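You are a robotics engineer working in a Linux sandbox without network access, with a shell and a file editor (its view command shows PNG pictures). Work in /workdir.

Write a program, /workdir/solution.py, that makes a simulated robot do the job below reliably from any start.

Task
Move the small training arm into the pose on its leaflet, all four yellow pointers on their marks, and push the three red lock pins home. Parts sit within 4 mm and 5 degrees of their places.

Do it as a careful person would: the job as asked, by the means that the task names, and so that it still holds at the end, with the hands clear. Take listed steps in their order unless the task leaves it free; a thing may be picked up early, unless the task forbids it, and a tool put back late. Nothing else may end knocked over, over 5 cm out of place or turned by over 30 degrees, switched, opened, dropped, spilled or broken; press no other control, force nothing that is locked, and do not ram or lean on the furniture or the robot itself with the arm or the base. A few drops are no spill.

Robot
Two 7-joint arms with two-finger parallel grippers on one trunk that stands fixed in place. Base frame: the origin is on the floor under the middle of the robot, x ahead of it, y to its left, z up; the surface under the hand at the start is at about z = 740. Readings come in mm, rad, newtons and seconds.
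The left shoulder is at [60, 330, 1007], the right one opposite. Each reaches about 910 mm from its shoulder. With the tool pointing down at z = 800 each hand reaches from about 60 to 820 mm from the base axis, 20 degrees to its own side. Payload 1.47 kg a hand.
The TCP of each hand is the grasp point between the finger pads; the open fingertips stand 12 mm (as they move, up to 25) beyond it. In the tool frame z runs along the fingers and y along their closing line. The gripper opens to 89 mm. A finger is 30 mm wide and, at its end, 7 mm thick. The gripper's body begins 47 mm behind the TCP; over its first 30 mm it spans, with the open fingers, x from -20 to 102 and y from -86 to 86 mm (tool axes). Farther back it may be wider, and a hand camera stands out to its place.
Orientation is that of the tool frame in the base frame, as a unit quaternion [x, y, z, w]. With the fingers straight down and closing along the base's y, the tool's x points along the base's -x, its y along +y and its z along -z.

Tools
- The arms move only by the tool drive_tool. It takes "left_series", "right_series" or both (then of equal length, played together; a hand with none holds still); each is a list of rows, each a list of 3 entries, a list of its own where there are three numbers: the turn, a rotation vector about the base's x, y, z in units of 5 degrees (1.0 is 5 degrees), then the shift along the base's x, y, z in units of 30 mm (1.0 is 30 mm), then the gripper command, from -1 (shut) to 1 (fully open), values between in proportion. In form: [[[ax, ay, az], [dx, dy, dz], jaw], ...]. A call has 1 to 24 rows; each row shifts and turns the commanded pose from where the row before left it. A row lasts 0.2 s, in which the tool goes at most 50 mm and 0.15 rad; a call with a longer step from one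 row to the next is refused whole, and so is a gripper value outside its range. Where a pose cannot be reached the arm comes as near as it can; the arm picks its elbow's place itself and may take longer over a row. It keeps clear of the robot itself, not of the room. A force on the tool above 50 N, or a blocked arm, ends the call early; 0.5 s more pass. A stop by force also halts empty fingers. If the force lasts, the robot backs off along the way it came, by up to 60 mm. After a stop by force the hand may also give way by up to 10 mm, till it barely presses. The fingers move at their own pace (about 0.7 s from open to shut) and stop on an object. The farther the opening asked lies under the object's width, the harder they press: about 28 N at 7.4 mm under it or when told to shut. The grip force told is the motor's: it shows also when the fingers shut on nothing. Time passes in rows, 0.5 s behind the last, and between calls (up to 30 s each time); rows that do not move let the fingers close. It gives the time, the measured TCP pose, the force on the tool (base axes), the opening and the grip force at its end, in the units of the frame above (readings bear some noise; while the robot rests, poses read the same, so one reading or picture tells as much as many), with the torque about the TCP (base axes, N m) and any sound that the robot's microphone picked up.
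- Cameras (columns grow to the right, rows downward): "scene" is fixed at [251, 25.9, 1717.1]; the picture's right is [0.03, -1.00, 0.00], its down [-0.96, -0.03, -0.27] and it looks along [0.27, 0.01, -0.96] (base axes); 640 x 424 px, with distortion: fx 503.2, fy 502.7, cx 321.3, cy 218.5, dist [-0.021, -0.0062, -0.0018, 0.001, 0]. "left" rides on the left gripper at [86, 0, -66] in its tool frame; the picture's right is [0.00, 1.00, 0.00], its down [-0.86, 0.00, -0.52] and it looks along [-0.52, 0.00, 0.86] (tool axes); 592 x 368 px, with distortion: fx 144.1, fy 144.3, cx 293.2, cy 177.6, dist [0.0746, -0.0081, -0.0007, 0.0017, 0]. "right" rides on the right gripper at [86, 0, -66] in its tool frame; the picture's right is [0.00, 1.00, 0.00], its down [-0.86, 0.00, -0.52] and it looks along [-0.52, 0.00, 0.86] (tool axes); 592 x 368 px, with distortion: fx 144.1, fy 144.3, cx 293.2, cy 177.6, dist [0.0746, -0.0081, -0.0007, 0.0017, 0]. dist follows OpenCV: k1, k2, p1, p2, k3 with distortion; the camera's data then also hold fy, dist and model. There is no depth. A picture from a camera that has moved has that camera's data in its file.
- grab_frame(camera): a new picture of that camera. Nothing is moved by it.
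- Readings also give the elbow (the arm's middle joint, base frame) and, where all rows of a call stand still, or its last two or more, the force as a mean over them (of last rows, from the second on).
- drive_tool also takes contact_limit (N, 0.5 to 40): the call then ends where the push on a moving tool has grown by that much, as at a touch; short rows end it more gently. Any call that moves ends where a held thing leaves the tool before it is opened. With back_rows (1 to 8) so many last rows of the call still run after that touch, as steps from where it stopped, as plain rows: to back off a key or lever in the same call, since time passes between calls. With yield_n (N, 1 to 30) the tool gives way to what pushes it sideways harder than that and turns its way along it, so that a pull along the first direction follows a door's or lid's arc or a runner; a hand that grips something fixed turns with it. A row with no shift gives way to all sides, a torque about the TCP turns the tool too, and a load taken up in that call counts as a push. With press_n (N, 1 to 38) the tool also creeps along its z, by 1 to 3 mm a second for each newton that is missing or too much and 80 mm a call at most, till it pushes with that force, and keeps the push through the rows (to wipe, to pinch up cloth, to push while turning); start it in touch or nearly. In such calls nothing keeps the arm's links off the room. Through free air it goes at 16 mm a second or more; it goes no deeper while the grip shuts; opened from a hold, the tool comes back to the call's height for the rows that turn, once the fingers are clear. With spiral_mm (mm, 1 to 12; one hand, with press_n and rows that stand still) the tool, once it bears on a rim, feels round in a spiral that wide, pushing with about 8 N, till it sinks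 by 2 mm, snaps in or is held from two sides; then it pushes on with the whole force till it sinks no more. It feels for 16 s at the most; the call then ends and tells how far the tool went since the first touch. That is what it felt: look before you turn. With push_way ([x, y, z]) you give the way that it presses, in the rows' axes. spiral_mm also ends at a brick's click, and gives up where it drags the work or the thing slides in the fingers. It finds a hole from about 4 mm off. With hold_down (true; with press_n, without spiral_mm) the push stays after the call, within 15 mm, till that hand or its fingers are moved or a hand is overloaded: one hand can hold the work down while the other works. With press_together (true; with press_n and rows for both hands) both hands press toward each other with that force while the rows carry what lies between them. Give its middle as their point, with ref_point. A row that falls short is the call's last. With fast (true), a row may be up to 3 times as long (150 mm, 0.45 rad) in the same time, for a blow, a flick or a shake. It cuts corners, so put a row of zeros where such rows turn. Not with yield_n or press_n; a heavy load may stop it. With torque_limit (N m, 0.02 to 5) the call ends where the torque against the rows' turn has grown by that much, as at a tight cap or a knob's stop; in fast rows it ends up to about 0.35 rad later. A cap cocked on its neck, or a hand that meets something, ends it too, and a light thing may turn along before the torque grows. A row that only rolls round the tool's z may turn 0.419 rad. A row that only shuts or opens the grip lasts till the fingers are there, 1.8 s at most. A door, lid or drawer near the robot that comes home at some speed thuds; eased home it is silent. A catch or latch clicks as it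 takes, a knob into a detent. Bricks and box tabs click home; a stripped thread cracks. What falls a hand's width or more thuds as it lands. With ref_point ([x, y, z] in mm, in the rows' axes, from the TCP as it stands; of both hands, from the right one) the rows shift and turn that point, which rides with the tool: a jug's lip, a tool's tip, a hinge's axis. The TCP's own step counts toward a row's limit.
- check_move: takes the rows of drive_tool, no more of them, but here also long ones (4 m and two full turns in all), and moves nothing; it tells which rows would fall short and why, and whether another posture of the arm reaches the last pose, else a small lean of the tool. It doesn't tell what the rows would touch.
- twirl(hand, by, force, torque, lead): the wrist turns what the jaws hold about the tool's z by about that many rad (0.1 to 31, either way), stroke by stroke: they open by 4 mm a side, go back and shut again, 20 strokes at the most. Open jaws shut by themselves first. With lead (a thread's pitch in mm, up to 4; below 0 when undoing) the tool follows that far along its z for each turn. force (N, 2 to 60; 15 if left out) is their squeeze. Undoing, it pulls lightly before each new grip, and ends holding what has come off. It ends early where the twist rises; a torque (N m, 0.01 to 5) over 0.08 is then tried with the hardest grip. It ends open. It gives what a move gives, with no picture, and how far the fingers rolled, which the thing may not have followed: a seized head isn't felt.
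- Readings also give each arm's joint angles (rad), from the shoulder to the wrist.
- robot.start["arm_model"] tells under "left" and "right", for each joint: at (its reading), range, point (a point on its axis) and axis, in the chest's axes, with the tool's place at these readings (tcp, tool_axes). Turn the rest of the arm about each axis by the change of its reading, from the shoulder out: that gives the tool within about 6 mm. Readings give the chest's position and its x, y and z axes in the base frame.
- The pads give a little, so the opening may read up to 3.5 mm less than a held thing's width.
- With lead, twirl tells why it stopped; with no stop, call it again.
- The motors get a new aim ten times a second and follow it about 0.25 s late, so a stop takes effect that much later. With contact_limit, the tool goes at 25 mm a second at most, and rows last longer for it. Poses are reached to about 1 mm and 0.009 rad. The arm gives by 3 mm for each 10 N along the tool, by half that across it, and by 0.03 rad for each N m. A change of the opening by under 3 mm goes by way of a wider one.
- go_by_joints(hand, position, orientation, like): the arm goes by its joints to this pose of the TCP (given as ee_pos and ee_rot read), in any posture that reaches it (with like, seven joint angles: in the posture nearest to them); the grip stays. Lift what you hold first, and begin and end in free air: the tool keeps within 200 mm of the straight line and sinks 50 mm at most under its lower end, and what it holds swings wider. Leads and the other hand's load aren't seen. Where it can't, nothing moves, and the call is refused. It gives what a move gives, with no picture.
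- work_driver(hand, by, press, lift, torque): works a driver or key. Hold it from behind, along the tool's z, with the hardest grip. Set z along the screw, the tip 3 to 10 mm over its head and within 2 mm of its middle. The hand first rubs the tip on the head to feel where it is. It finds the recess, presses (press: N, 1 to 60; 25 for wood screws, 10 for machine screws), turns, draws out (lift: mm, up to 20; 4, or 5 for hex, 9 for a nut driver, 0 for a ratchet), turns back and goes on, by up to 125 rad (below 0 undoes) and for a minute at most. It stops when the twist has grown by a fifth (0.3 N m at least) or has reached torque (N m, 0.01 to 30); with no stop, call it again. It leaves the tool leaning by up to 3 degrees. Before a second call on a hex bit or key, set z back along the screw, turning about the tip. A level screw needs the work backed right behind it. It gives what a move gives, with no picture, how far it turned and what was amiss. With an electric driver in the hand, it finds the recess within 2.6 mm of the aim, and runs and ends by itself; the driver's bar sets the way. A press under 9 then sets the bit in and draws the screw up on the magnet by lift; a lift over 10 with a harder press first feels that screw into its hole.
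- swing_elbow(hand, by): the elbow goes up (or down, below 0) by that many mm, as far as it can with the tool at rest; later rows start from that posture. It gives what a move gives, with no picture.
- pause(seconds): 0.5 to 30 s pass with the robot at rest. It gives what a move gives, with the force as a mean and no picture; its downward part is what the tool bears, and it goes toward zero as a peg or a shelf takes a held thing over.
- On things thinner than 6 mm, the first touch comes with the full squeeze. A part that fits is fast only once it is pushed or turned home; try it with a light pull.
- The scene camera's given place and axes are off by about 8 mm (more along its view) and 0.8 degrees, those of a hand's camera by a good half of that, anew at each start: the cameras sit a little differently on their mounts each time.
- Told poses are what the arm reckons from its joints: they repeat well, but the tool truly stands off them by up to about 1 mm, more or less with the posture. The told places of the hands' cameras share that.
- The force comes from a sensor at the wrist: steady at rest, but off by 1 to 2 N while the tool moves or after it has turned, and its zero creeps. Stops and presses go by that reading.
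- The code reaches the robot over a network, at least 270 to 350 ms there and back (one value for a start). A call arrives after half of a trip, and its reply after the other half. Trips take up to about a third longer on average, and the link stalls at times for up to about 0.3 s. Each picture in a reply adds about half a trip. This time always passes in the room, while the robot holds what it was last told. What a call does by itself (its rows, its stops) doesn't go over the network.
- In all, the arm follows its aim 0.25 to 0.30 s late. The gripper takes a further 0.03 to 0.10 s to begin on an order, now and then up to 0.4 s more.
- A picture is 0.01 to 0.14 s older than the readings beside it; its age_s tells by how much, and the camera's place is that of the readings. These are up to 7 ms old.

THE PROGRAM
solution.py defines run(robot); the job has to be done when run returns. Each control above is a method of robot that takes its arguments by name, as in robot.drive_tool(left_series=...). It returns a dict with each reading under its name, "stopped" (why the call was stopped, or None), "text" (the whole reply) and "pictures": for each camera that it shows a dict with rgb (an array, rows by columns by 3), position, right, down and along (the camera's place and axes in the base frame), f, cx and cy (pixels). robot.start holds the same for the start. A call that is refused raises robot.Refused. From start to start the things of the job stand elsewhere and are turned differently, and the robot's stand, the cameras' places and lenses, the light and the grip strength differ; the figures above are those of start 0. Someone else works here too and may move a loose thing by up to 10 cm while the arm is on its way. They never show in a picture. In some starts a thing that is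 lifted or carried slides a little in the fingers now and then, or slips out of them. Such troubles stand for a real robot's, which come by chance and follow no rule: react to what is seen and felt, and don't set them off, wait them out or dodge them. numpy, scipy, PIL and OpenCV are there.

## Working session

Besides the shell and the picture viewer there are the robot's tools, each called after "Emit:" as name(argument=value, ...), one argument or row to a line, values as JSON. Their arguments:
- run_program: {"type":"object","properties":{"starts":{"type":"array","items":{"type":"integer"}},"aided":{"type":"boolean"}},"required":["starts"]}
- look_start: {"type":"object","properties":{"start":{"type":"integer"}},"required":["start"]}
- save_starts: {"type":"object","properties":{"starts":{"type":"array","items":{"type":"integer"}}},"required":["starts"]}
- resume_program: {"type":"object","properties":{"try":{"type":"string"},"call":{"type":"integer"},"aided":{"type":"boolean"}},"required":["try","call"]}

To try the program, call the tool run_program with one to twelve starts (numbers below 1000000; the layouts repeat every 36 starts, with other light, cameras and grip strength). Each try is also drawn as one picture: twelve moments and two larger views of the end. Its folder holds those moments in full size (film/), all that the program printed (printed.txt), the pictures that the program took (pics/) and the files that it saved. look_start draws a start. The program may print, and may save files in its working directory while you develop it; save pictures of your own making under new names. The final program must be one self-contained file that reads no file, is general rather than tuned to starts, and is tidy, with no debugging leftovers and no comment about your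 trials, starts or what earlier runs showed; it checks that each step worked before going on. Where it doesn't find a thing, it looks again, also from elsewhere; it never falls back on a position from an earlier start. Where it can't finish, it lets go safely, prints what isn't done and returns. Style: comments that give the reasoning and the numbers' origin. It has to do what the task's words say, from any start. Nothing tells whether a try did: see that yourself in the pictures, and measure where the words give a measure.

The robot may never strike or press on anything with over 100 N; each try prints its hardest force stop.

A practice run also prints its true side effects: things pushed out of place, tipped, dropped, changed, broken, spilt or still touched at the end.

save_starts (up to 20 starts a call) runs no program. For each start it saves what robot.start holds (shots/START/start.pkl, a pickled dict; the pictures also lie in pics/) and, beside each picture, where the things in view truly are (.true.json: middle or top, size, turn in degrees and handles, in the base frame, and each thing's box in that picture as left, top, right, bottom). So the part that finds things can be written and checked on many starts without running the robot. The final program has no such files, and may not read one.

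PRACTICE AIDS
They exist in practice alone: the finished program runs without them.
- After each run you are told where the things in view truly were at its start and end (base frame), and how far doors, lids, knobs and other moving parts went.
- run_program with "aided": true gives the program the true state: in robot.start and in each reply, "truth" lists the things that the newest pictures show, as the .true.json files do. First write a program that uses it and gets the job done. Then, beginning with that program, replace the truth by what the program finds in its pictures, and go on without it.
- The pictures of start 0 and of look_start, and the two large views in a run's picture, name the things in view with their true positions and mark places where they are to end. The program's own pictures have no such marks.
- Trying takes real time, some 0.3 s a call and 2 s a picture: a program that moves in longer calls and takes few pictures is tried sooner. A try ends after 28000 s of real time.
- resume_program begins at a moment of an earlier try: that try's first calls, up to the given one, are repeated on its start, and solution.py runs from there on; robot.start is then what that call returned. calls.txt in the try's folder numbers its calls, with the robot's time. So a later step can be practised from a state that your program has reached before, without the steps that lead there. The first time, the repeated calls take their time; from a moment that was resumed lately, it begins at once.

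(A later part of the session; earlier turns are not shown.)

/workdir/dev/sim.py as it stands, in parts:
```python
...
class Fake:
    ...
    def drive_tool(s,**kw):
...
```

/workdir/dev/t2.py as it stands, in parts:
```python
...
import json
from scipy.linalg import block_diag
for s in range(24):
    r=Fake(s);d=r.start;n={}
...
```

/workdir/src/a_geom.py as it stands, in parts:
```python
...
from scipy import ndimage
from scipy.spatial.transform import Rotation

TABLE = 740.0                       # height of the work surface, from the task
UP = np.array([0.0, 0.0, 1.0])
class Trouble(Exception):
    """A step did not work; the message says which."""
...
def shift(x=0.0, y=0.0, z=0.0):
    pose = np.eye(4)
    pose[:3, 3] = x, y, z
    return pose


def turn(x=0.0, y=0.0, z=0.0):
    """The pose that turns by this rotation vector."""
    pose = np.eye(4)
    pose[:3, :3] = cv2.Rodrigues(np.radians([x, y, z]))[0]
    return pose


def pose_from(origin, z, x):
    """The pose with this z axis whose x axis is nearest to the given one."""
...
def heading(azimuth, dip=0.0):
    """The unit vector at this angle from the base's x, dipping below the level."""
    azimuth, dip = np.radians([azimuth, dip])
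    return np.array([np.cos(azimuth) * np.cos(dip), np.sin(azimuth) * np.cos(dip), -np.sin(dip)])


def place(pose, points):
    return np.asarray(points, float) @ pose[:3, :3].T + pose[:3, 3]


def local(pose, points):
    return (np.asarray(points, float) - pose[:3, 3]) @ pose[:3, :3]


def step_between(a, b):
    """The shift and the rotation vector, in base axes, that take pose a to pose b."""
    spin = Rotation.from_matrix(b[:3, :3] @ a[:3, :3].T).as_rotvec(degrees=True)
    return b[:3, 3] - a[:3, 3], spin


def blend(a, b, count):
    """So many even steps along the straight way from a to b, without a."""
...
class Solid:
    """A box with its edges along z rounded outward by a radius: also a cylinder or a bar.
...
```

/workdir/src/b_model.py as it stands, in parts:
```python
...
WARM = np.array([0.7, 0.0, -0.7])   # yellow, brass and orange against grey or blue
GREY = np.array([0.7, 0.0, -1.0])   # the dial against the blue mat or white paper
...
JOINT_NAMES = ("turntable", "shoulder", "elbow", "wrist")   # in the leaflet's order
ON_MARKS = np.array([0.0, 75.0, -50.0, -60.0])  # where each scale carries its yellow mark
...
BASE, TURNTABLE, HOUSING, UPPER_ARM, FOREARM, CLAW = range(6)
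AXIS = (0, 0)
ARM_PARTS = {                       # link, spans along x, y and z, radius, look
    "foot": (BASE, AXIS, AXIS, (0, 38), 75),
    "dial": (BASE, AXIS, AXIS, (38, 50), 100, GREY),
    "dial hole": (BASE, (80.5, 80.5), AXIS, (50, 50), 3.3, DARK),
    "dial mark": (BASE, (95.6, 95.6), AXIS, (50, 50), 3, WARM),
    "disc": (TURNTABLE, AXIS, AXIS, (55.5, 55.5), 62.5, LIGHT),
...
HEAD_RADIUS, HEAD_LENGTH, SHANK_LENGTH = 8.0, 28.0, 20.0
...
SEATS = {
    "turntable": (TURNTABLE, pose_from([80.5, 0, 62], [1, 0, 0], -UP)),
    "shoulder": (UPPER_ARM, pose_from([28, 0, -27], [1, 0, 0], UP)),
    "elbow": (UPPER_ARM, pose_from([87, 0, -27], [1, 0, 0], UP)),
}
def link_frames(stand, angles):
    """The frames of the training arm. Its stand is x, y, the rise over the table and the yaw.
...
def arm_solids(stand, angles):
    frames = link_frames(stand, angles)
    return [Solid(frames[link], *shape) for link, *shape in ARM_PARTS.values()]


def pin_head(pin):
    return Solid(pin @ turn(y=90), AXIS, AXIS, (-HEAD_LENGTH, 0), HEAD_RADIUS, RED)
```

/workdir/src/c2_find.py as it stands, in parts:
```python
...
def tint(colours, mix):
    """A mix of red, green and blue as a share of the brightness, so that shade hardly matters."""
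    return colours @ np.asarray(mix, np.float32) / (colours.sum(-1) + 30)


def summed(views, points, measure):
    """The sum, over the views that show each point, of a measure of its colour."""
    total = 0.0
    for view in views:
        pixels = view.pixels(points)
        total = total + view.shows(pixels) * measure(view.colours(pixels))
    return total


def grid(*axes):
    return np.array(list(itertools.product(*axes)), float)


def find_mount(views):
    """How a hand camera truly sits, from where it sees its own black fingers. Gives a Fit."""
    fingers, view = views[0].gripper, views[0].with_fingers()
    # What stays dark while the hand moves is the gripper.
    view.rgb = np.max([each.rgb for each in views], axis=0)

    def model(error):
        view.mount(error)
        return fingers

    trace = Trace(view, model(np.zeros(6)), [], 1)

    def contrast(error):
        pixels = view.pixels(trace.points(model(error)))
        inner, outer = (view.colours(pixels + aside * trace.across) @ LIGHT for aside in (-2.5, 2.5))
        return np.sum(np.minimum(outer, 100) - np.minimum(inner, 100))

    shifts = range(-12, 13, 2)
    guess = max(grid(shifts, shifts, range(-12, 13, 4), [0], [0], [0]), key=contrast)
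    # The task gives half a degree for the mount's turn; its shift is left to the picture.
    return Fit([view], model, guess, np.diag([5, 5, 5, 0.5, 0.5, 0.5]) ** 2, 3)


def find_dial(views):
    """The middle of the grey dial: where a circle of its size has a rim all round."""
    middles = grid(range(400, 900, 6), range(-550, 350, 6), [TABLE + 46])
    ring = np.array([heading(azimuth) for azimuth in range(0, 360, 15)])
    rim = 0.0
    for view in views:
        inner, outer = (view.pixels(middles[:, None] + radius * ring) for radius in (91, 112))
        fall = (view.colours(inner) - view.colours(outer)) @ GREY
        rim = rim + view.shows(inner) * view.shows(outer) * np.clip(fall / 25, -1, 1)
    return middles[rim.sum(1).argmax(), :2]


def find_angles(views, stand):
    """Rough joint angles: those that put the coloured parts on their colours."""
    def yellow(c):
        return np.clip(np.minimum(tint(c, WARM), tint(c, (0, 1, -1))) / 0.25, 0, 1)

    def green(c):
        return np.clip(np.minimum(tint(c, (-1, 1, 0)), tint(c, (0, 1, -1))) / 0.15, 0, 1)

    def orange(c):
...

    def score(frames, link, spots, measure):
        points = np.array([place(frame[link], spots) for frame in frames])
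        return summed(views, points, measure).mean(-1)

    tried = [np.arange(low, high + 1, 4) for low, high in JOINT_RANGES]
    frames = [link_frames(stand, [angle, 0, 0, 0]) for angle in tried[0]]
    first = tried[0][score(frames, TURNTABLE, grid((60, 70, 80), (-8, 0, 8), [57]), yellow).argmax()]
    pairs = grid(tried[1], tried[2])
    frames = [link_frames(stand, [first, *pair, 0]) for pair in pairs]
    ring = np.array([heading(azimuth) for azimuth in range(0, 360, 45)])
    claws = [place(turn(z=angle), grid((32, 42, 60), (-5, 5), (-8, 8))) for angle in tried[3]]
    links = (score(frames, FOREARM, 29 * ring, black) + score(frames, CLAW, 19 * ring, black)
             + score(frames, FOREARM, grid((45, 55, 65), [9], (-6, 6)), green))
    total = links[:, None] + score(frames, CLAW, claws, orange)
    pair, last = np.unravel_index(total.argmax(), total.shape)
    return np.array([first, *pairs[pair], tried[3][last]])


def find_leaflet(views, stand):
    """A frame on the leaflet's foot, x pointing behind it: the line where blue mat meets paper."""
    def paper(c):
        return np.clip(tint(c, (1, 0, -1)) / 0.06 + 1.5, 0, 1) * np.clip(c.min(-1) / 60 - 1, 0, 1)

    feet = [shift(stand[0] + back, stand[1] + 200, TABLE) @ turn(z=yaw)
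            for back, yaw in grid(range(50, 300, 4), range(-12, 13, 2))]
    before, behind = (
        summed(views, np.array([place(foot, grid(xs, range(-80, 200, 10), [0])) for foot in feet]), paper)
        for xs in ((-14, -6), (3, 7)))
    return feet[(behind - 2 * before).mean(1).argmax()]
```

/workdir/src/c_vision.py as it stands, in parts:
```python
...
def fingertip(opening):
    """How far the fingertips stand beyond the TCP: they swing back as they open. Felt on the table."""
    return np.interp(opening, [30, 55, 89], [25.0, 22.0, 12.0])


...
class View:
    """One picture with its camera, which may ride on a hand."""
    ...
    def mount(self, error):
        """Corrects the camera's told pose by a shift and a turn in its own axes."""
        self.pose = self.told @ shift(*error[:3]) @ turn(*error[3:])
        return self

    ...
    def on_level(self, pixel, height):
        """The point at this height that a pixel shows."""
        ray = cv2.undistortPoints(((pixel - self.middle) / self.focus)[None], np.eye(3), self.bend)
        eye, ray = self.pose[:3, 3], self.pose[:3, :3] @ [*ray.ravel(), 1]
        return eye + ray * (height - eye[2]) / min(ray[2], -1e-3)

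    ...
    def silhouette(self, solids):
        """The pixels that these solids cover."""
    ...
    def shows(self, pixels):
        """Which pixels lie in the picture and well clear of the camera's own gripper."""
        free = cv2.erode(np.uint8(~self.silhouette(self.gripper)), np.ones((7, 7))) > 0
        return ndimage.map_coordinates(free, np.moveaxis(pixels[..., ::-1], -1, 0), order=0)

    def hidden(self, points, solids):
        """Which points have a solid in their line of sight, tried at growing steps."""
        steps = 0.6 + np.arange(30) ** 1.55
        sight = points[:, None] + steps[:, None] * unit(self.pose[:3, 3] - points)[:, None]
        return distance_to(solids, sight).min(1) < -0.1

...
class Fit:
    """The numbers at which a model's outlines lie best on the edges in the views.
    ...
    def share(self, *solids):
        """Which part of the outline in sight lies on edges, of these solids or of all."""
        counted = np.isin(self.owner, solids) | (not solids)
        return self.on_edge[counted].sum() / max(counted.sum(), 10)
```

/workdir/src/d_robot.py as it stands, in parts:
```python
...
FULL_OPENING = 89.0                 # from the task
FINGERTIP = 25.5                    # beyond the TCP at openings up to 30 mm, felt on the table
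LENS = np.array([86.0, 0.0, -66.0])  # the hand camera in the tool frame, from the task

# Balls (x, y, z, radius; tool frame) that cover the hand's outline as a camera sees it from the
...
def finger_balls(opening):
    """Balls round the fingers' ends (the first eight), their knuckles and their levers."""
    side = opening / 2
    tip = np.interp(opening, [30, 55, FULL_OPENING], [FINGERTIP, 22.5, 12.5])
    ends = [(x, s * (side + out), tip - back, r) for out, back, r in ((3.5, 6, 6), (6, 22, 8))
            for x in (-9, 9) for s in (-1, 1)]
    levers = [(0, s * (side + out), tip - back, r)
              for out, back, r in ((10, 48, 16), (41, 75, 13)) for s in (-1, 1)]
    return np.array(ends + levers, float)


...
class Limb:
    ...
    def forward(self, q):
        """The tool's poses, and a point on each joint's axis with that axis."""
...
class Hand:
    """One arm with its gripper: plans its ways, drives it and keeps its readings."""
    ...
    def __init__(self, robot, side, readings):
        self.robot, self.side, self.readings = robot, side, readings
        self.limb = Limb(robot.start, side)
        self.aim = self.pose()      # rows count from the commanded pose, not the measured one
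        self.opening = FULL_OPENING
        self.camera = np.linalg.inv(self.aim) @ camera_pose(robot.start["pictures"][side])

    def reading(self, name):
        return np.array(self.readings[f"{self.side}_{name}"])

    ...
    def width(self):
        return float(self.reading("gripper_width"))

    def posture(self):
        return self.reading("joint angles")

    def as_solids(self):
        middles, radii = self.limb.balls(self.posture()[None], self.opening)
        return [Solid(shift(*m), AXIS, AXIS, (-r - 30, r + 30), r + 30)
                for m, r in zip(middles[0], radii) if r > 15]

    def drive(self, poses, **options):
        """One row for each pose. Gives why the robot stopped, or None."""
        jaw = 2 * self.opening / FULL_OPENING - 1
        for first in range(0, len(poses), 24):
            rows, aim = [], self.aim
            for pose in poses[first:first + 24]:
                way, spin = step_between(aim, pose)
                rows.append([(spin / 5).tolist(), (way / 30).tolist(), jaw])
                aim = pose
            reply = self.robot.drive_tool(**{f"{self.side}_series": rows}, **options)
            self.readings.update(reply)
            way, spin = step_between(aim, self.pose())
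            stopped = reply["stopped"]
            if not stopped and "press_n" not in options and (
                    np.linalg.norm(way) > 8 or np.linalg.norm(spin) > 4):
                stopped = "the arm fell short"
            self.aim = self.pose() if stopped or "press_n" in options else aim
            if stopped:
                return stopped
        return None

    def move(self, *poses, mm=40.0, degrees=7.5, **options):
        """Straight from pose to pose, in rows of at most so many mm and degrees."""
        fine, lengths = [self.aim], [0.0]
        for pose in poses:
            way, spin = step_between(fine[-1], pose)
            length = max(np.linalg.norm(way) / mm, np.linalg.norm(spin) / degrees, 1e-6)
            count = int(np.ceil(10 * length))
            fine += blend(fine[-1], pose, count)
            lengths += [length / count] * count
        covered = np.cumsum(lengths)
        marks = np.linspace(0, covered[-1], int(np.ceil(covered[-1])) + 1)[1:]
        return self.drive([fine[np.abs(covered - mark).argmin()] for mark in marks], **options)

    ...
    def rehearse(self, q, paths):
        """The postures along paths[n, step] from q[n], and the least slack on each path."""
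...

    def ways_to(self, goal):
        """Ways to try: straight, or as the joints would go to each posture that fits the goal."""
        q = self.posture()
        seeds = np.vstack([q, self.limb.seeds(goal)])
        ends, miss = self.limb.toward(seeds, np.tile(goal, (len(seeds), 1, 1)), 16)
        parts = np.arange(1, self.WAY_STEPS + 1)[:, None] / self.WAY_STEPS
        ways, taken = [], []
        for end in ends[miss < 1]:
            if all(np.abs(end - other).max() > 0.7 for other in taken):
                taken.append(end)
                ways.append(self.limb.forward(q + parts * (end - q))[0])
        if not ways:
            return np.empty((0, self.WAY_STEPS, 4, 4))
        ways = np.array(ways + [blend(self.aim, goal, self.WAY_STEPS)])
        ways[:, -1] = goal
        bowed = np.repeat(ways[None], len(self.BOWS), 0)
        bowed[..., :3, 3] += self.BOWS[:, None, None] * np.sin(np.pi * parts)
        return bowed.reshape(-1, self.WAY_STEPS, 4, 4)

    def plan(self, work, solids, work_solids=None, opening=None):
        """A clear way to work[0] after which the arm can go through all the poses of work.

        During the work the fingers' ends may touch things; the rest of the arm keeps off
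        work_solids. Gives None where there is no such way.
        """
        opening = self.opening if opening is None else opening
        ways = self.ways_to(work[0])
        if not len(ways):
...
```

```bash
cd /workdir; python - <<'E'
s=open('src/c2_find.py').read()
a=s.index('def find_dial');b=s.index('def find_angles')
s=s[:a]+'''def dial_places(views):
    """Where the dial may stand, the likeliest first: circles with a rim all round and no mat inside."""
    middles = grid(range(400, 900, 6), range(-550, 350, 6), [TABLE + 46])
    score = 0.0
    for view in views:
        inner, outer = (view.pixels(middles[:, None] + radius * ring(24)) for radius in (92, 109))
        colours, shown = view.colours(inner), view.shows(inner)
        rim = view.shows(outer) * np.clip((colours - view.colours(outer)) @ GREY / 20, -1, 1)
        score = score + np.sum(shown * (rim - mat(colours)), 1)
    for _ in range(12):
        best = middles[score.argmax()]
        yield best[:2]
        score[np.linalg.norm(middles - best, axis=1) < 10] = -np.inf


'''+s[b:]
s=s.replace('''    ring = np.array([heading(azimuth) for azimuth in range(0, 360, 45)])\n''','').replace("29 * ring,","29 * ring(8),").replace("19 * ring,","19 * ring(8),")
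a=s.index('    def yellow(c)');b=s.index('    def score(frames')
s=s[:a]+s[b:]
a=s.index('def find_leaflet')
s=s[:a]+'''def find_leaflet(views, stand):
    """A frame on the leaflet's foot, with x pointing behind it: the line where mat meets paper."""
    feet = [shift(stand[0] + back, stand[1] + 200, TABLE) @ turn(z=yaw)
            for back, yaw in grid(range(60, 260, 3), range(-12, 13, 2))]
    before, behind = (np.array([place(foot, grid(xs, range(-100, 200, 10), [0])) for foot in feet])
                      for xs in ((-10, -4), (3, 8)))
    meeting = summed(views, before, mat) * summed(views, behind, paper)
    return feet[meeting.mean(1).argmax()]


def red_patches(view):
    """The pixels of each patch in the pins' red. The claw's orange has more green than blue."""
    labels, count = ndimage.label(is_red(cv2.GaussianBlur(view.rgb, (0, 0), 0.6)))
    sizes = np.bincount(labels.ravel())
    return [labels == label for label in range(1, count + 1) if sizes[label] >= 8]


def overlap(a, b):
    return np.count_nonzero(a & b) / max(np.count_nonzero(a | b), 1)


def lying_pin(middle, yaw):
    """The frame of a pin whose head has this middle."""
    return shift(*middle) @ turn(z=yaw) @ shift(HEAD_LENGTH / 2)


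def loose_heads(view, arm):
    """The middles of the pins' heads that lie on the mat or the dial, each with its red patch."""
    seated = ndimage.binary_dilation(view.silhouette(arm.pins()), iterations=4)
    heads = []
    for patch in red_patches(view):
        pixel = np.array(ndimage.center_of_mass(patch)[::-1])
        middle = view.on_level(pixel, TABLE + DIAL_HEIGHT + HEAD_RADIUS)
        if np.linalg.norm(middle[:2] - arm.stand[:2]) > 95:
            middle = view.on_level(pixel, TABLE + HEAD_RADIUS)
            around = view.pixels(middle + 35 * ring(16))
            around = around[view.shows(around)]
            if not len(around) or mat(view.colours(around)).mean() < 0.35:
                continue            # a print on a leaflet, or a part of the kit on the next table
        size = patch.sum() / max(view.silhouette([pin_head(lying_pin(middle, 0))]).sum(), 1)
        # The motor trainer's leads, one of them red, begin 220 mm right of the training arm.
        if 0.2 < size < 2.2 and middle[1] > arm.stand[1] - 220 and not (patch & seated).any():
            heads.append((middle, patch))
    return heads


def shank_contrast(view, pin):
    """How much the place of this pin's shank differs in colour from what lies to both sides."""
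    points = place(pin, grid(range(4, 17, 2), (-7, 0, 7), [0])).reshape(-1, 3, 3)
    pixels = view.pixels(points)
    seen = view.shows(pixels[:, 1]) & ~view.hidden(points[:, 1] - 3 * pin[:3, 0], [pin_head(pin)])
    colours = view.colours(pixels[seen])
    return np.linalg.norm(colours[:, ::2] - colours[:, 1:2], axis=2).min(1).sum() / max(seen.sum(), 2)


def study_pin(view, arm, near):
    """The frame of the pin that lies near a point, and how plainly its shank shows; or None."""
    heads = [head for head in loose_heads(view, arm) if np.linalg.norm(head[0] - near) < 35]
    if not heads:
        return None, 0
    middle, patch = min(heads, key=lambda head: np.linalg.norm(head[0] - near))

    def model(numbers):
        return [pin_head(lying_pin([*numbers[:2], middle[2]], numbers[2]))]

    def likeness(numbers):
        return overlap(view.silhouette(model(numbers)), patch)

    guess = max(grid(middle[:1], middle[1:2], range(0, 180, 6)), key=likeness)
    x, y, yaw = Fit([view], model, guess, np.diag([3, 3, 8]) ** 2, 4, arm.solids()).numbers
    if likeness([x, y, yaw]) < 0.6:
        return None, 0
    pins = [lying_pin([x, y, middle[2]], yaw + end) for end in (0, 180)]
    contrasts = [shank_contrast(view, pin) for pin in pins]
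    return pins[np.argmax(contrasts)], np.ptp(contrasts)


class TrainingArm:
    """Where the training arm stands and how it is bent, kept up to date from the right camera.

    The camera's mount is fitted along with it, so every view from a new side betters both.
    """

    ON_EDGES = 0.5      # a right fit has two thirds of its outline on edges, a wrong one a third

    def __init__(self, views, mount):
        self.locked = []
        self.doubt = block_diag(np.diag([8, 8, 1, 5, 6, 8, 10, 20]) ** 2, mount.doubt)
        for middle in dial_places(views):
            stand = [*middle, 0, 0]
            angles = find_angles([view.mount(mount.numbers) for view in views], stand)
            self.stand, self.angles, self.mount = np.array(stand), angles, mount.numbers
            if self.refine(views, reach=14):
                return
        raise Trouble("the training arm is not in sight")

    def refine(self, views, reach=4, hiders=()):
        """Takes in new views. Gives False, and changes nothing, if they do not show the arm so."""
        def model(numbers):
            for view in views:
                view.mount(numbers[8:])
            return arm_solids(numbers[:4], numbers[4:8])

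        # Told poses are off by some tenths of a mm, each posture its own way, and any joint may
        # have given a little since the last look.
        doubt = self.doubt + np.diag([0.4, 0.4, 0.4, 0.03, 0.5, 0.7, 0.7, 1.5] + [0.01] * 6) ** 2
        fit = Fit(views, model, np.r_[self.stand, self.angles, self.mount], doubt, reach,
                  [*self.pins(), *hiders])
        if fit.share() < self.ON_EDGES:
            return False
        self.stand, self.angles, self.mount = np.split(fit.numbers, [4, 8])
        self.doubt = fit.doubt
        return True

    def turned(self, joint, angle):
        """Notes that a joint was turned to about this angle."""
        self.angles[joint] = angle
        self.doubt[4 + joint, 4 + joint] += 3.0 ** 2

    def frame(self, link, joint=0, angle=None):
        """A link's frame, as it is or as it would be with one joint at another angle."""
        angles = self.angles.copy()
        if angle is not None:
            angles[joint] = angle
        return link_frames(self.stand, angles)[link]

    def seat(self, name):
        link, seat = SEATS[name]
        return self.frame(link) @ seat

    def pins(self):
        return [pin_head(self.seat(name)) for name in self.locked]

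    def solids(self, before_link=CLAW + 1):
        links = [part[0] for part in ARM_PARTS.values()]
        return [solid for solid, link in zip(arm_solids(self.stand, self.angles), links)
                if link < before_link] + self.pins()


'''
s=s.replace('''def summed(''','''# Each of these tells, from 0 to 1, how well colours match a material.

def yellow(colours):
    return np.clip(np.minimum(tint(colours, WARM), tint(colours, (0, 1, -1))) / 0.25, 0, 1)


def green(colours):
    return np.clip(np.minimum(tint(colours, (-1, 1, 0)), tint(colours, (0, 1, -1))) / 0.15, 0, 1)


def orange(colours):
    return np.clip(np.minimum(tint(colours, (1, -1, 0)), 3 * tint(colours, (0, 1, -1))) / 0.2, 0, 1)


def black(colours):
    return np.clip((100 - colours.max(-1)) / 60, 0, 1)


def mat(colours):
    blue = np.minimum(tint(colours, (-1, 0, 1)), 3 * tint(colours, (0, -1, 1)))
    return np.clip((blue - 0.05) / 0.03, 0, 1)


def paper(colours):
    return (1 - mat(colours)) * np.clip((colours.min(-1) - 70) / 40, 0, 1)


def is_red(colours):
    return (tint(colours, (1, -1, 0)) > 0.15) & (tint(colours, (1, -3, 2)) > 0.12)


def summed(''',1).replace('''def find_mount''','''def ring(count):
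    return np.array([heading(360 * i / count) for i in range(count)])


def find_mount''',1)
open('src/c2_find.py','w').write(s)
s=open('src/a_geom.py').read().replace("from scipy.spatial","from scipy.linalg import block_diag\nfrom scipy.spatial");open('src/a_geom.py','w').write(s)
s=open('src/b_model.py').read().replace("AXIS = (0, 0)\n","AXIS = (0, 0)\nDIAL_HEIGHT = 50.0\n");open('src/b_model.py','w').write(s)

s=open('src/d_robot.py').read()
s=s.replace('''FINGERTIP = 25.5                    # beyond the TCP at openings up to 30 mm, felt on the table
LENS = np.array([86.0, 0.0, -66.0])  # the hand camera in the tool frame, from the task
''','')
s=s.replace('''    side = opening / 2
    tip = np.interp(opening, [30, 55, FULL_OPENING], [FINGERTIP, 22.5, 12.5])
''','''    side, tip = opening / 2, fingertip(opening)
''')
s=s.replace('''        self.camera = np''','''        self.mount = np.zeros(6)
        self.camera = np''')
a=s.index('    def drive(self');b=s.index('    def move(self')
s=s[:a]+'''    def look(self):
        picture = self.robot.grab_frame(camera=self.side)["pictures"][self.side]
        return View(picture, self).mount(self.mount)

    def drive(self, poses, **options):
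        """One row for each pose. Gives why the robot stopped, or None."""
        jaw = 2 * self.opening / FULL_OPENING - 1
        for first in range(0, len(poses), 24):
            rows = []
            for pose in poses[first:first + 24]:
                way, spin = step_between(self.aim, pose)
                rows.append([(spin / 5).tolist(), (way / 30).tolist(), jaw])
                self.aim = pose
            reply = self.robot.drive_tool(**{f"{self.side}_series": rows}, **options)
            self.readings.update(reply)
            if reply["stopped"] or "press_n" in options:
                self.aim = self.pose()
                return reply["stopped"]
        return None

'''+s[b:]
s=s.replace('''        return float(self.reading("gripper_width"))

    def clearance''','''        return self.width()

    def travel(self, *poses, **options):
        """A move through free air, which has to arrive."""
        stopped = self.move(*poses, **options)
        way, spin = step_between(self.pose(), poses[-1])
        if stopped or np.linalg.norm(way) > 6 or np.linalg.norm(spin) > 3:
            raise Trouble(f"the {self.side} hand did not arrive: {stopped or 'it fell short'}")

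    def clearance''')
s=s.replace("def ways_to(self, goal):","def ways_to(self, goal, q, start):").replace("        q = self.posture()\n        seeds","        seeds").replace("blend(self.aim, goal, self.WAY_STEPS)","blend(start, goal, self.WAY_STEPS)")
a=s.index('    def plan(self')
s=s[:a]+'''    def plan(self, work, solids, work_solids, opening, posture=None):
        """A clear way to work[0] after which the arm can go through all the poses of work.

        It starts where the arm is, or in another posture. During the work the fingers' ends may
        touch things; the rest of the arm keeps off work_solids. Gives a cost, which is endless
        where there is no way, and the way.
        """
        q = self.posture() if posture is None else posture
        ways = self.ways_to(work[0], q, self.limb.forward(q[None])[0][0])
        if not len(ways):
            return np.inf, None
        steps = [pose for a, b in zip(work, work[1:]) for pose in blend(a, b, 2)] or work
        paths = np.concatenate([ways, np.tile(steps, (len(ways), 1, 1, 1))], 1)
        postures, slack = self.rehearse(np.tile(q, (len(ways), 1)), paths)
        # Short ways are best, far from the joints' ends, that leave the elbow high.
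        costs = (np.abs(np.diff(postures, axis=1)).max(2).sum(1) + 15 * np.maximum(0, 0.55 - slack)
                 - self.limb.forward(postures[:, -1])[1][:, 3, 2] / 60)
        count = np.arange(self.WAY_STEPS)
        gap_now = self.clearance(q, solids, opening)
        for i in np.argsort(costs):
            if slack[i] < 0.15:
                continue
            room = self.clearance(postures[i, self.WAY_STEPS:], work_solids, opening, 8).min()
            if room < 4:
                continue
            gaps = self.clearance(postures[i, :self.WAY_STEPS], solids, opening)
            # 30 mm of air on the way, which a held pin's shank needs; less only near its ends.
            needed = np.minimum(30, np.minimum(gap_now + count, gaps[-1] + count[::-1]) - 2)
            if gaps[-1] > 8 and (gaps >= needed).all():
                return costs[i] + 0.15 * max(0, 25 - room), list(ways[i])
        return np.inf, None


'''
open('src/d_robot.py','w').write(s)
E
cat > src/e_job.py <<'E'
# ---------------------------------------------------------------- grips and viewpoints

def low_grip(lean):
    """The tool over the origin with its fingers' lowest corners at z = 0, leaning toward -x.

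    The camera is on the side of -x, and the fingers, 30 mm wide, close along y.
    """
    return shift(z=15 * abs(np.sin(np.radians(lean)))) @ turn(y=180 - lean) @ shift(z=-fingertip(0))


def front_grip(along, depth, lean, roll):
    """The tool in a link's frame, coming from the scales' side and closing across the link."""
    return shift(along, 0, depth) @ turn(y=lean) @ turn(z=roll) @ shift(z=-fingertip(0))


def tool_turn(azimuth, dip, roll):
    """The fingers point this way; at a roll of 0 the camera is on top."""
    return pose_from([0, 0, 0], heading(azimuth, dip), heading(azimuth, dip - 90)) @ turn(z=roll)


# For each joint: the link that is held to turn it, the opening to come with, and the grips, best
# first. Each link is held where no drum is in the way, so that only its own joint is loaded.
HOLDS = [
    (TURNTABLE, 42, [shift(69, 0, DIAL_HEIGHT + 2) @ turn(z=spin) @ low_grip(lean)
                     for spin, lean in ((180, 15), (180, 25), (0, -25), (0, -35))]),
    (UPPER_ARM, 45, [front_grip(53, -7, lean, roll) for lean in (-30, -20) for roll in (0, 180)]),
    (FOREARM, 45, [front_grip(58, 0, lean, roll) for lean in (25, 10) for roll in (180, 0)]),
    (CLAW, 45, [front_grip(43, 6, lean, roll) for lean in (0, -15, 15) for roll in (180, 0)]),
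]
# A pin's tapered tip takes up 1 mm at its bush with ease: 0.7 degrees on the dial, 2 at the drums.
TOLERANCES = np.array([0.7, 1.2, 1.2, 2.0])

PIN_OPENING = 32.0                  # leaves 8 mm to each side of a head
# At this lean the gripper's body stays behind the head's front, and the pads still hold its length.
INSERTING_LEAN = 15
# How the hand may be rolled about each pin: away from the links that stand over it.
ROLLS = {"turntable": (0, -25, 25, -45, 45), "shoulder": (45, 60, 30, 75), "elbow": (60, 80, 45, 100)}


def pin_grip(lean, reverse=0):
    """The tool in the frame of a lying pin, the fingers at its head and 1 mm over the table."""
    return shift(-HEAD_LENGTH / 2, 0, 1 - HEAD_RADIUS) @ turn(z=reverse) @ low_grip(lean)


# ---------------------------------------------------------------- the job

class Job:
    # High, near the robot and out to the side, where a hand is in nobody's way and sees the bench.
    RESTS = {"left": shift(370, 480, 1060) @ tool_turn(-20, 70, 180),
             "right": shift(390, -380, 1060) @ tool_turn(20, 70, 180)}

    def __init__(self, robot):
        self.robot = robot
        readings = dict(robot.start)
        self.left, self.right = Hand(robot, "left", readings), Hand(robot, "right", readings)
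        self.rest_postures = {}
        self.walls = []
        self.arm = None
        self.overview = []

    # ---- getting about

    def obstacles(self, hand, floor, before_link=CLAW + 1):
        other = self.left if hand is self.right else self.right
        table = Solid(np.eye(4), (-500, 2000), (-2000, 2000), (0, TABLE + floor))
        return [table, *self.walls, *other.as_solids(), *(self.arm.solids(before_link) if self.arm else [])]

    def best_plan(self, hand, works, opening, moving=CLAW + 1, posture=None):
        """The number of the work that the hand can do most easily and the way to it, or None."""
        # On the way, the table counts as 30 mm higher: the pins' rack and loose things lie on it.
        on_way, at_work = self.obstacles(hand, 30), self.obstacles(hand, 0, moving)
        plans = [hand.plan(work, on_way, at_work, opening, posture) for work in works]
        best = np.argmin([cost + 0.3 * i for i, (cost, _) in enumerate(plans)])
        return (best, plans[best][1]) if plans[best][1] else None

    def reach(self, hand, works, opening=None, moving=CLAW + 1):
        """Goes to the first pose of one of the works and gives its number; None if none can be done."""
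        opening = hand.opening if opening is None else opening
        plan = self.best_plan(hand, works, opening, moving)
        if not plan and self.best_plan(hand, works, opening, moving, self.rest_postures[hand.side]):
            self.rest(hand, unwind=True)
            plan = self.best_plan(hand, works, opening, moving)
        if not plan:
            return None
        hand.opening = opening
        hand.travel(*plan[1])
        return plan[0]

    def rest(self, hand, unwind=False):
        """Takes a hand to its rest, and if asked back into its first posture there."""
        pose = self.RESTS[hand.side]
        if np.linalg.norm(hand.aim[:3, 3] - pose[:3, 3]) > 10:
            rolled = [[pose @ turn(z=roll)] for roll in (0, 90, -90, 180)]
            plan = self.best_plan(hand, rolled, hand.opening)
            if not plan:
                raise Trouble(f"the {hand.side} hand has no clear way back")
            hand.travel(*plan[1])
        if unwind:
            hand.readings.update(self.robot.go_by_joints(
                hand=hand.side, position=pose[:3, 3].tolist(), like=self.rest_postures[hand.side].tolist(),
                orientation=Rotation.from_matrix(pose[:3, :3]).as_quat().tolist()))
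            hand.aim = pose

    def look_at(self, hand, target, distance, directions):
        """A view of a point, from the easiest of these (azimuth, dip) directions; or None."""
        # The point is put 20 degrees off the camera's axis, where the fingers do not hide it.
        aimed = np.linalg.inv(shift(*place(hand.camera @ turn(x=20), [0, 0, distance])))
        works = [[shift(*target) @ tool_turn(*direction, roll) @ aimed]
                 for direction in directions for roll in (130, -130, 45, -45)]
        for first in range(0, len(works), 4):
            if self.reach(hand, works[first:first + 4]) is not None:
                return hand.look()
        return None

    # ---- finding the training arm

    def survey(self):
        mounts, views = {}, {}
        for hand in (self.left, self.right):
            views[hand] = [View(self.robot.start["pictures"][hand.side], hand)]
            self.rest(hand)
            self.rest_postures[hand.side] = hand.posture()
            views[hand].append(hand.look())
            mounts[hand] = find_mount(views[hand])
            hand.mount = mounts[hand].numbers
        views = views[self.right]
        # Lookouts high over the near half of the table; more of them only if the arm is not found.
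        for y in (-120, -300, 40, -450):
            if self.reach(self.right, [[shift(470, y, 1060) @ tool_turn(0, 70, roll)]
                                       for roll in (150, -150, 110, -110)]) is None:
                continue
            views.append(self.right.look())
            try:
                self.arm = TrainingArm(views, mounts[self.right])
                break
            except Trouble:
                continue
        else:
            raise Trouble("the training arm was not found")
        self.right.mount = self.arm.mount
        # The leaflet leans back by 36 degrees; the boards beside it stand no nearer. The room's
        # wall runs along the right end of the bench, 635 mm from the training arm.
        leaflet = find_leaflet(views, self.arm.stand) @ turn(y=36)
        self.walls = [Solid(leaflet, (0, 400), (-1500, 1500), (-100, 340)),
                      Solid(shift(y=self.arm.stand[1] - 635), (-500, 2000), (-500, 0), (0, 3000))]
        self.measure()

    def measure(self):
        """Reads all four joints from close views of the dial, the two drums and the wrist."""
        arm = self.arm
        facing = arm.stand[3] + arm.angles[0] / 2
        sights = [(place(arm.frame(BASE), [60, 0, DIAL_HEIGHT]), 170, [(35, 60), (20, 45)]),
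                  (place(arm.frame(UPPER_ARM), [80, 0, -20]), 190, [(facing + 15, 35), (facing + 25, 50)]),
                  (place(arm.frame(CLAW), [0, 0, -12]), 170, [(facing + 25, 30), (facing + 40, 40)])]
        views = [view for view in (self.look_at(self.right, *sight) for sight in sights) if view]
        if not views or not (arm.refine(views) or arm.refine(views, reach=12)):
            raise Trouble("the training arm's joints could not be read")
        self.right.mount = arm.mount

    # ---- posing it

    def turn_joint(self, joint, goal):
        """Grips a link and carries it along its arc until its joint is at the goal."""
        hand, arm = self.right, self.arm
        link, opening, grips = HOLDS[joint]
        away = shift(z=-45)

        def arc(grip, start, end):
            angles = np.linspace(start, end, int(abs(end - start) / 6) + 2)
            return [arm.frame(link, joint, angle) @ grip for angle in angles]

        arcs = [arc(grip, arm.angles[joint], goal) for grip in grips]
        chosen = self.reach(hand, [[a[0] @ away, *a, a[-1] @ away] for a in arcs], opening, link)
        if chosen is None:
            raise Trouble(f"the {JOINT_NAMES[joint]} is out of reach")
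        arm.refine([hand.look()])
        poses = arc(grips[chosen], arm.angles[joint], goal)
        try:
            hand.travel(poses[0] @ away, poses[0], contact_limit=6)
            if not 17 < hand.grip(10) < 27:         # the links are 20 to 24 mm wide
                raise Trouble(f"the grip for the {JOINT_NAMES[joint]} missed")
            stopped = hand.move(*poses[1:], mm=6, degrees=4)
            # The joint's friction holds the hand back by a millimetre or two: aim that much farther.
            lag = local(poses[-1], hand.pose()[:3, 3])[1]
            if stopped or abs(lag) > 6:
                raise Trouble(f"the {JOINT_NAMES[joint]} does not turn freely")
            hand.move(poses[-1] @ shift(y=-lag), mm=1)
            arm.turned(joint, goal)
        finally:
            hand.grip(opening)
            hand.move(hand.aim @ away)
        arm.refine([hand.look()])

    def pose_arm(self):
        goals = ON_MARKS.copy()
        for round_ in range(4):
            off = np.abs(self.arm.angles - ON_MARKS) > TOLERANCES
            if not off.any():
                return
            for joint in np.flatnonzero(off):
                if round_:
                    goals[joint] += np.clip(ON_MARKS[joint] - self.arm.angles[joint], -3, 3) * 0.7
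                self.turn_joint(joint, goals[joint])
            self.measure()

    # ---- fetching a pin

    def find_pin(self):
        """The frame of a loose pin. Looks over the mat from more and more sides, then closely."""
        x, y = self.arm.stand[:2]
        lookouts = [(self.right, (x - 90, y + 220), 380, [(10, 65), (35, 55)]),
                    (self.left, (x - 30, y + 300), 350, [(-30, 60), (-10, 50)]),
                    (self.right, (x - 60, y - 60), 330, [(30, 65), (10, 50)]),
                    (self.right, (x - 250, y + 150), 330, [(20, 85), (30, 70)]),
                    (self.left, (x + 30, y + 130), 260, [(-70, 45), (-50, 45)])]
        self.overview = []
        for hand, spot, distance, directions in lookouts:
            view = self.look_with([hand], [*spot, TABLE], distance, directions)
            if not view:
                continue
            self.overview.append(view)
            for middle in sorted((head[0] for head in loose_heads(view, self.arm)), key=lambda m: m[1]):
                for directions in ([(20, 80), (30, 60), (0, 50)], [(-40, 60), (60, 55)]):
                    close = self.look_with([self.right, self.left], middle, 185, directions)
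                    pin, plainness = study_pin(close, self.arm, middle) if close else (None, 0)
                    if plainness > 10:
                        return pin
        raise Trouble("no loose pin is in sight")

    def look_with(self, hands, *sight):
        for hand in hands:
            self.rest(self.left if hand is self.right else self.right)
            view = self.look_at(hand, *sight)
            if view:
                return view
        return None

    def pick(self, hand, pin, grips):
        """Picks a pin up. Gives the tool's pose in the pin's frame, or None if no grip is in reach."""
        self.rest(self.left if hand is self.right else self.right)
        chosen = self.reach(hand, [[shift(z=70) @ pin @ grip, pin @ grip] for grip in grips], PIN_OPENING)
        if chosen is None:
            return None
        for height in (25, 12):     # it may have been moved meanwhile, so look on the way down
            seen, _ = study_pin(hand.look(), self.arm, place(pin, [-HEAD_LENGTH / 2, 0, 0]))
            if seen is not None and seen[:3, 0] @ pin[:3, 0] < 0:
                seen = seen @ shift(-HEAD_LENGTH) @ turn(z=180)
            if seen is None or not alike(seen, pin, 6, 12):
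                hand.travel(shift(z=70) @ pin @ grips[chosen])
                raise Trouble("the pin is no longer where it was")
            pin = seen
            hand.travel(shift(z=height) @ pin @ grips[chosen], contact_limit=4)
        pose = pin @ grips[chosen]
        # The fingers feel for the table, since only 7 mm of them reach past the pin's axis.
        hand.move(shift(z=-5) @ pose, mm=2, contact_limit=3)
        touch = hand.pose()[2, 3]
        hand.move(shift(z=1.5) @ hand.aim)
        grip = shift(z=hand.pose()[2, 3] - touch - 1) @ grips[chosen]
        note('touch', touch - pose[2, 3], hand.pose()[2, 3] - touch)
        gripped = touch < pose[2, 3] + 3 and 13 < hand.grip(0) < 18
        if not gripped:
            hand.grip(PIN_OPENING)
        hand.travel(shift(z=70) @ pose, mm=20)
        if not gripped:
            raise Trouble("the fingers missed the pin")
        return grip

    def lay_down(self, hand, grip):
        """Lays the held pin on free mat, where the right hand can take it for inserting."""
        spots = grid((470, 420, 520), (-60, 0, -120, 60, -180, 120), [TABLE])
        around = spots[:, None] + np.vstack([radius * ring(16) for radius in (10, 25, 40, 55)])
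        free = (summed(self.overview, around, mat) > 0.5).mean(1) > 0.97
        for spot in spots[free & (spots[:, 1] > self.arm.stand[1] - 130)]:
            pins = [lying_pin(spot + HEAD_RADIUS * UP, yaw) for yaw in (90, 50, 130, -60)]
            chosen = self.reach(hand, [[shift(z=70) @ pin @ grip, pin @ grip] for pin in pins])
            if chosen is not None:
                pose = pins[chosen] @ grip
                hand.travel(shift(z=25) @ pose)
                hand.move(shift(z=-5) @ pose, mm=3, contact_limit=3)
                hand.move(shift(z=1) @ hand.aim)
                hand.grip(PIN_OPENING)
                hand.travel(shift(z=70) @ pose)
                return pins[chosen]
        raise Trouble("there is no free place for the pin")

    def fetch_pin(self):
        pin = self.find_pin()
        grip = self.pick(self.right, pin, [pin_grip(INSERTING_LEAN)])
        if grip is not None:
            return grip
        grips = [pin_grip(lean, reverse) for lean in (0, -15, 20, -30, -45) for reverse in (0, 180)]
        for hand in (self.right, self.left):
            grip = self.pick(hand, pin, grips)
            if grip is not None:
                grip = self.pick(self.right, self.lay_down(hand, grip), [pin_grip(INSERTING_LEAN)])
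                break
        if grip is None:
            raise Trouble("a pin lies out of reach")
        return grip

    def insert(self, name, grip):
        hand, arm = self.right, self.arm

        def pose(roll, depth):
            return arm.seat(name) @ turn(x=roll) @ shift(depth) @ grip

        hand.look()
        chosen = self.reach(hand, [[pose(roll, -60), pose(roll, 0)] for roll in ROLLS[name]])
        if chosen is None:
            raise Trouble(f"the {name}'s bush is out of reach")
        roll = ROLLS[name][chosen]
        view = hand.look()
        arm.refine([view], hiders=[pin_head(view.tool @ np.linalg.inv(grip))])
        hand.travel(pose(roll, -26), mm=15)
        hand.look()
        f0 = hand.reading("ft_force")
        for depth in np.arange(-20, 14, 3):
            hand.move(pose(roll, depth), mm=3)
            f = (hand.reading("ft_force") - f0) @ arm.seat(name)[:3, :3]
            note(depth, local(arm.seat(name), (hand.pose() @ np.linalg.inv(grip))[:3, 3]), f, hand.readings.get("heard"), "heard" in hand.readings["text"])
            if f[0] < -22: break
        hand.move(hand.pose())
        hand.grip(PIN_OPENING)
        hand.travel(pose(roll, -60), mm=15)
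        hand.look()
        arm.locked.append(name)


def alike(a, b, mm, degrees):
    way, spin = step_between(a, b)
    return np.linalg.norm(way) < mm and np.linalg.norm(spin) < degrees


def run(robot):
    job = Job(robot)
    job.survey()
    job.pose_arm()
    for name in SEATS:
        job.insert(name, job.fetch_pin())
    job.measure()
    job.rest(job.right)
E
cat > dev/wrap.py <<'E'


# ======== development wrapper ========
import pickle, time, traceback
np.set_printoptions(precision=1, suppress=True, linewidth=200)
_LOG, _T = [], [0]
def note(*a):
    with open('notes.txt', 'a') as f: print('%5.0f' % _T[0], len(_LOG), *[round(float(x), 2) if isinstance(x, (float, np.floating)) else x for x in a], file=f)
class _Spy:
    def __init__(s, r): s.r = r; s.start = r.start; s.Refused = r.Refused
    def __getattr__(s, n):
        def call(**k):
            try: x = getattr(s.r, n)(**k)
            except s.Refused as e: note('REFUSED', n, e); raise
            _LOG.append((n, k, x)); _T[0] = x.get('time_s', _T[0])
            if x['stopped'] and 'changed by as much' not in x['stopped']: note('STOP', x['stopped'][:150])
            if 'heard' in x['text']: note([l for l in x['text'].split('\n') if 'heard' in l])
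            return x
        return call
def _trace(cls, name, show):
    f = getattr(cls, name)
    def g(s, *a, **k):
        try: r = f(s, *a, **k)
        except Trouble as e: note(name, 'TROUBLE', e); raise
        note(name, *show(s, r, *a)); return r
    setattr(cls, name, g)
def _pin(p): return [] if p is None else [p[:3, 3], np.degrees(np.arctan2(p[1, 0], p[0, 0]))]
def _truth():
    n = {t['name']: t.get('now') for t in _LOG[-1][2].get('truth', [])}
    return [n.get(k) for k in ['training arm turntable', 'blue upper arm', 'green forearm', 'orange claw']] if n else ''
_share = Fit.share
def _sh(s, *a): _sh.last = _share(s, *a); return _sh.last
Fit.share = _sh
_trace(TrainingArm, 'refine', lambda s, r, v, *a: (len(v), r, _sh.last, s.stand, s.angles, s.mount, _truth()))
_trace(Job, 'turn_joint', lambda s, r, *a: a)
_trace(Job, 'find_pin', lambda s, r, *a: _pin(r))
_trace(Job, 'pick', lambda s, r, h, p, g: (h.side, len(g), r is not None))
_trace(Job, 'lay_down', lambda s, r, *a: _pin(r))
_trace(Job, 'insert', lambda s, r, n, *a: (n, r))
_run = run
def run(robot):
    t = time.process_time()
    try: _run(_Spy(robot))
    finally:
        note('cpu', time.process_time() - t); pickle.dump((robot.start, _LOG), open('log.pkl', 'wb'))
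E
cat > build.sh <<'E'
#!/bin/sh
cd /workdir; cat src/a_geom.py src/b_model.py src/c_vision.py src/c2_find.py src/d_robot.py src/e_job.py > solution.py
[ "$1" = final ] || cat dev/wrap.py >> solution.py
python -m py_compile solution.py
E
chmod +x build.sh; ./build.sh
```

```text
(no output)
```

Emit:
run_program(
  starts=[0],
  aided=true,
)

```text
start 0: the program crashed; ended at 218 s after 108 calls; force stops 0; side effects: none; picture: runs/013_start0/film.png
truly, at the start (base frame, mm): lock pin middle [672.0, 47.0, 748.0], turned 81.0 degrees; lock pin middle [492.0, 135.0, 748.0], turned -33.0 degrees; lock pin middle [667.0, -32.0, 748.0], turned 7.0 degrees; green forearm middle [567.0, -96.0, 903.0], turned to -96.0 degrees (shut -105.0, open 20.0); blue upper arm middle [598.0, -132.0, 871.0], turned to 43.0 degrees (shut 30.0, open 120.0); orange claw middle [526.0, -47.0, 829.0], turned to 45.0 degrees (shut -80.0, open 80.0); training arm turntable middle [625.0, -166.0, 819.0], turned to 40.0 degrees (shut -60.0, open 60.0); brass thumb nut middle [455.0, 385.0, 748.0], turned 90.0 degrees; black lead middle [525.0, -380.0, 743.0]; blue gear motor middle [555.0, 385.0, 751.0], turned -90.0 degrees; brass thumb nut middle [449.0, 445.0, 748.0], turned 90.0 degrees; black plug middle [622.0, -353.0, 746.0], turned -90.0 degrees; rover wheel middle [556.0, 465.0, 771.0], turned -180.0 degrees; radio module middle [665.0, 360.0, 760.0], turned -88.0 degrees; brass thumb nut middle [455.0, 505.0, 748.0], turned 90.0 degrees; black plug middle [622.0, -407.0, 746.0], turned -90.0 degrees
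truly, at the end (base frame, mm): lock pin middle [672.0, 47.0, 748.0], turned 81.0 degrees; lock pin middle [569.0, -223.0, 805.0], turned 139.0 degrees; lock pin middle [667.0, -32.0, 748.0], turned 7.0 degrees; orange claw middle [624.0, -36.0, 980.0], turned to -59.9 degrees (shut -80.0, open 80.0); leaflet middle [840.0, 64.0, 873.0], turned -95.0 degrees; green forearm middle [625.0, -126.0, 947.0], turned to -49.8 degrees (shut -105.0, open 20.0); blue upper arm middle [625.0, -150.0, 888.0], turned to 75.1 degrees (shut 30.0, open 120.0); training arm turntable middle [624.0, -166.0, 819.0], turned to 0.3 degrees (shut -60.0, open 60.0); radio module middle [665.0, 360.0, 760.0], turned -88.0 degrees; blue gear motor middle [555.0, 385.0, 751.0], turned -90.0 degrees; black lead middle [525.0, -380.0, 743.0]; red lead middle [525.0, -490.0, 743.0]; range sensor middle [724.0, 420.0, 754.0], turned -92.0 degrees; brass thumb nut middle [455.0, 385.0, 748.0], turned 90.0 degrees; black plug middle [622.0, -407.0, 746.0], turned -90.0 degrees; black plug middle [622.0, -353.0, 746.0], turned -90.0 degrees
truly, parts that move: green forearm turns from -105 (shut) to 20 (open) degrees: -96 at the start, -96.2 to -48.9 on the way, -49.8 at the end; blue upper arm turns from 30 (shut) to 120 (open) degrees: 43 at the start, 42.9 to 75.3 on the way, 75.1 at the end; orange claw turns from -80 (shut) to 80 (open) degrees: 45 at the start, -59.9 to 45.2 on the way, -59.9 at the end; training arm turntable turns from -60 (shut) to 60 (open) degrees: 40 at the start, 0.2 to 40 on the way, 0.3 at the end
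Traceback (most recent call last):
  File "solution.py", line 1301, in run
    try: _run(_Spy(robot))
         ~~~~^^^^^^^^^^^^^
  File "solution.py", line 1256, in run
    job.insert(name, job.fetch_pin())
                     ~~~~~~~~~~~~~^^
  File "solution.py", line 1204, in fetch_pin
    pin = self.find_pin()
  File "solution.py", line 1281, in g
    try: r = f(s, *a, **k)
             ~^^^^^^^^^^^^
  File "solution.py", line 1145, in find_pin
    raise Trouble("no loose pin is in sight")
<run_path>.Trouble: no loose pin is in sight
```

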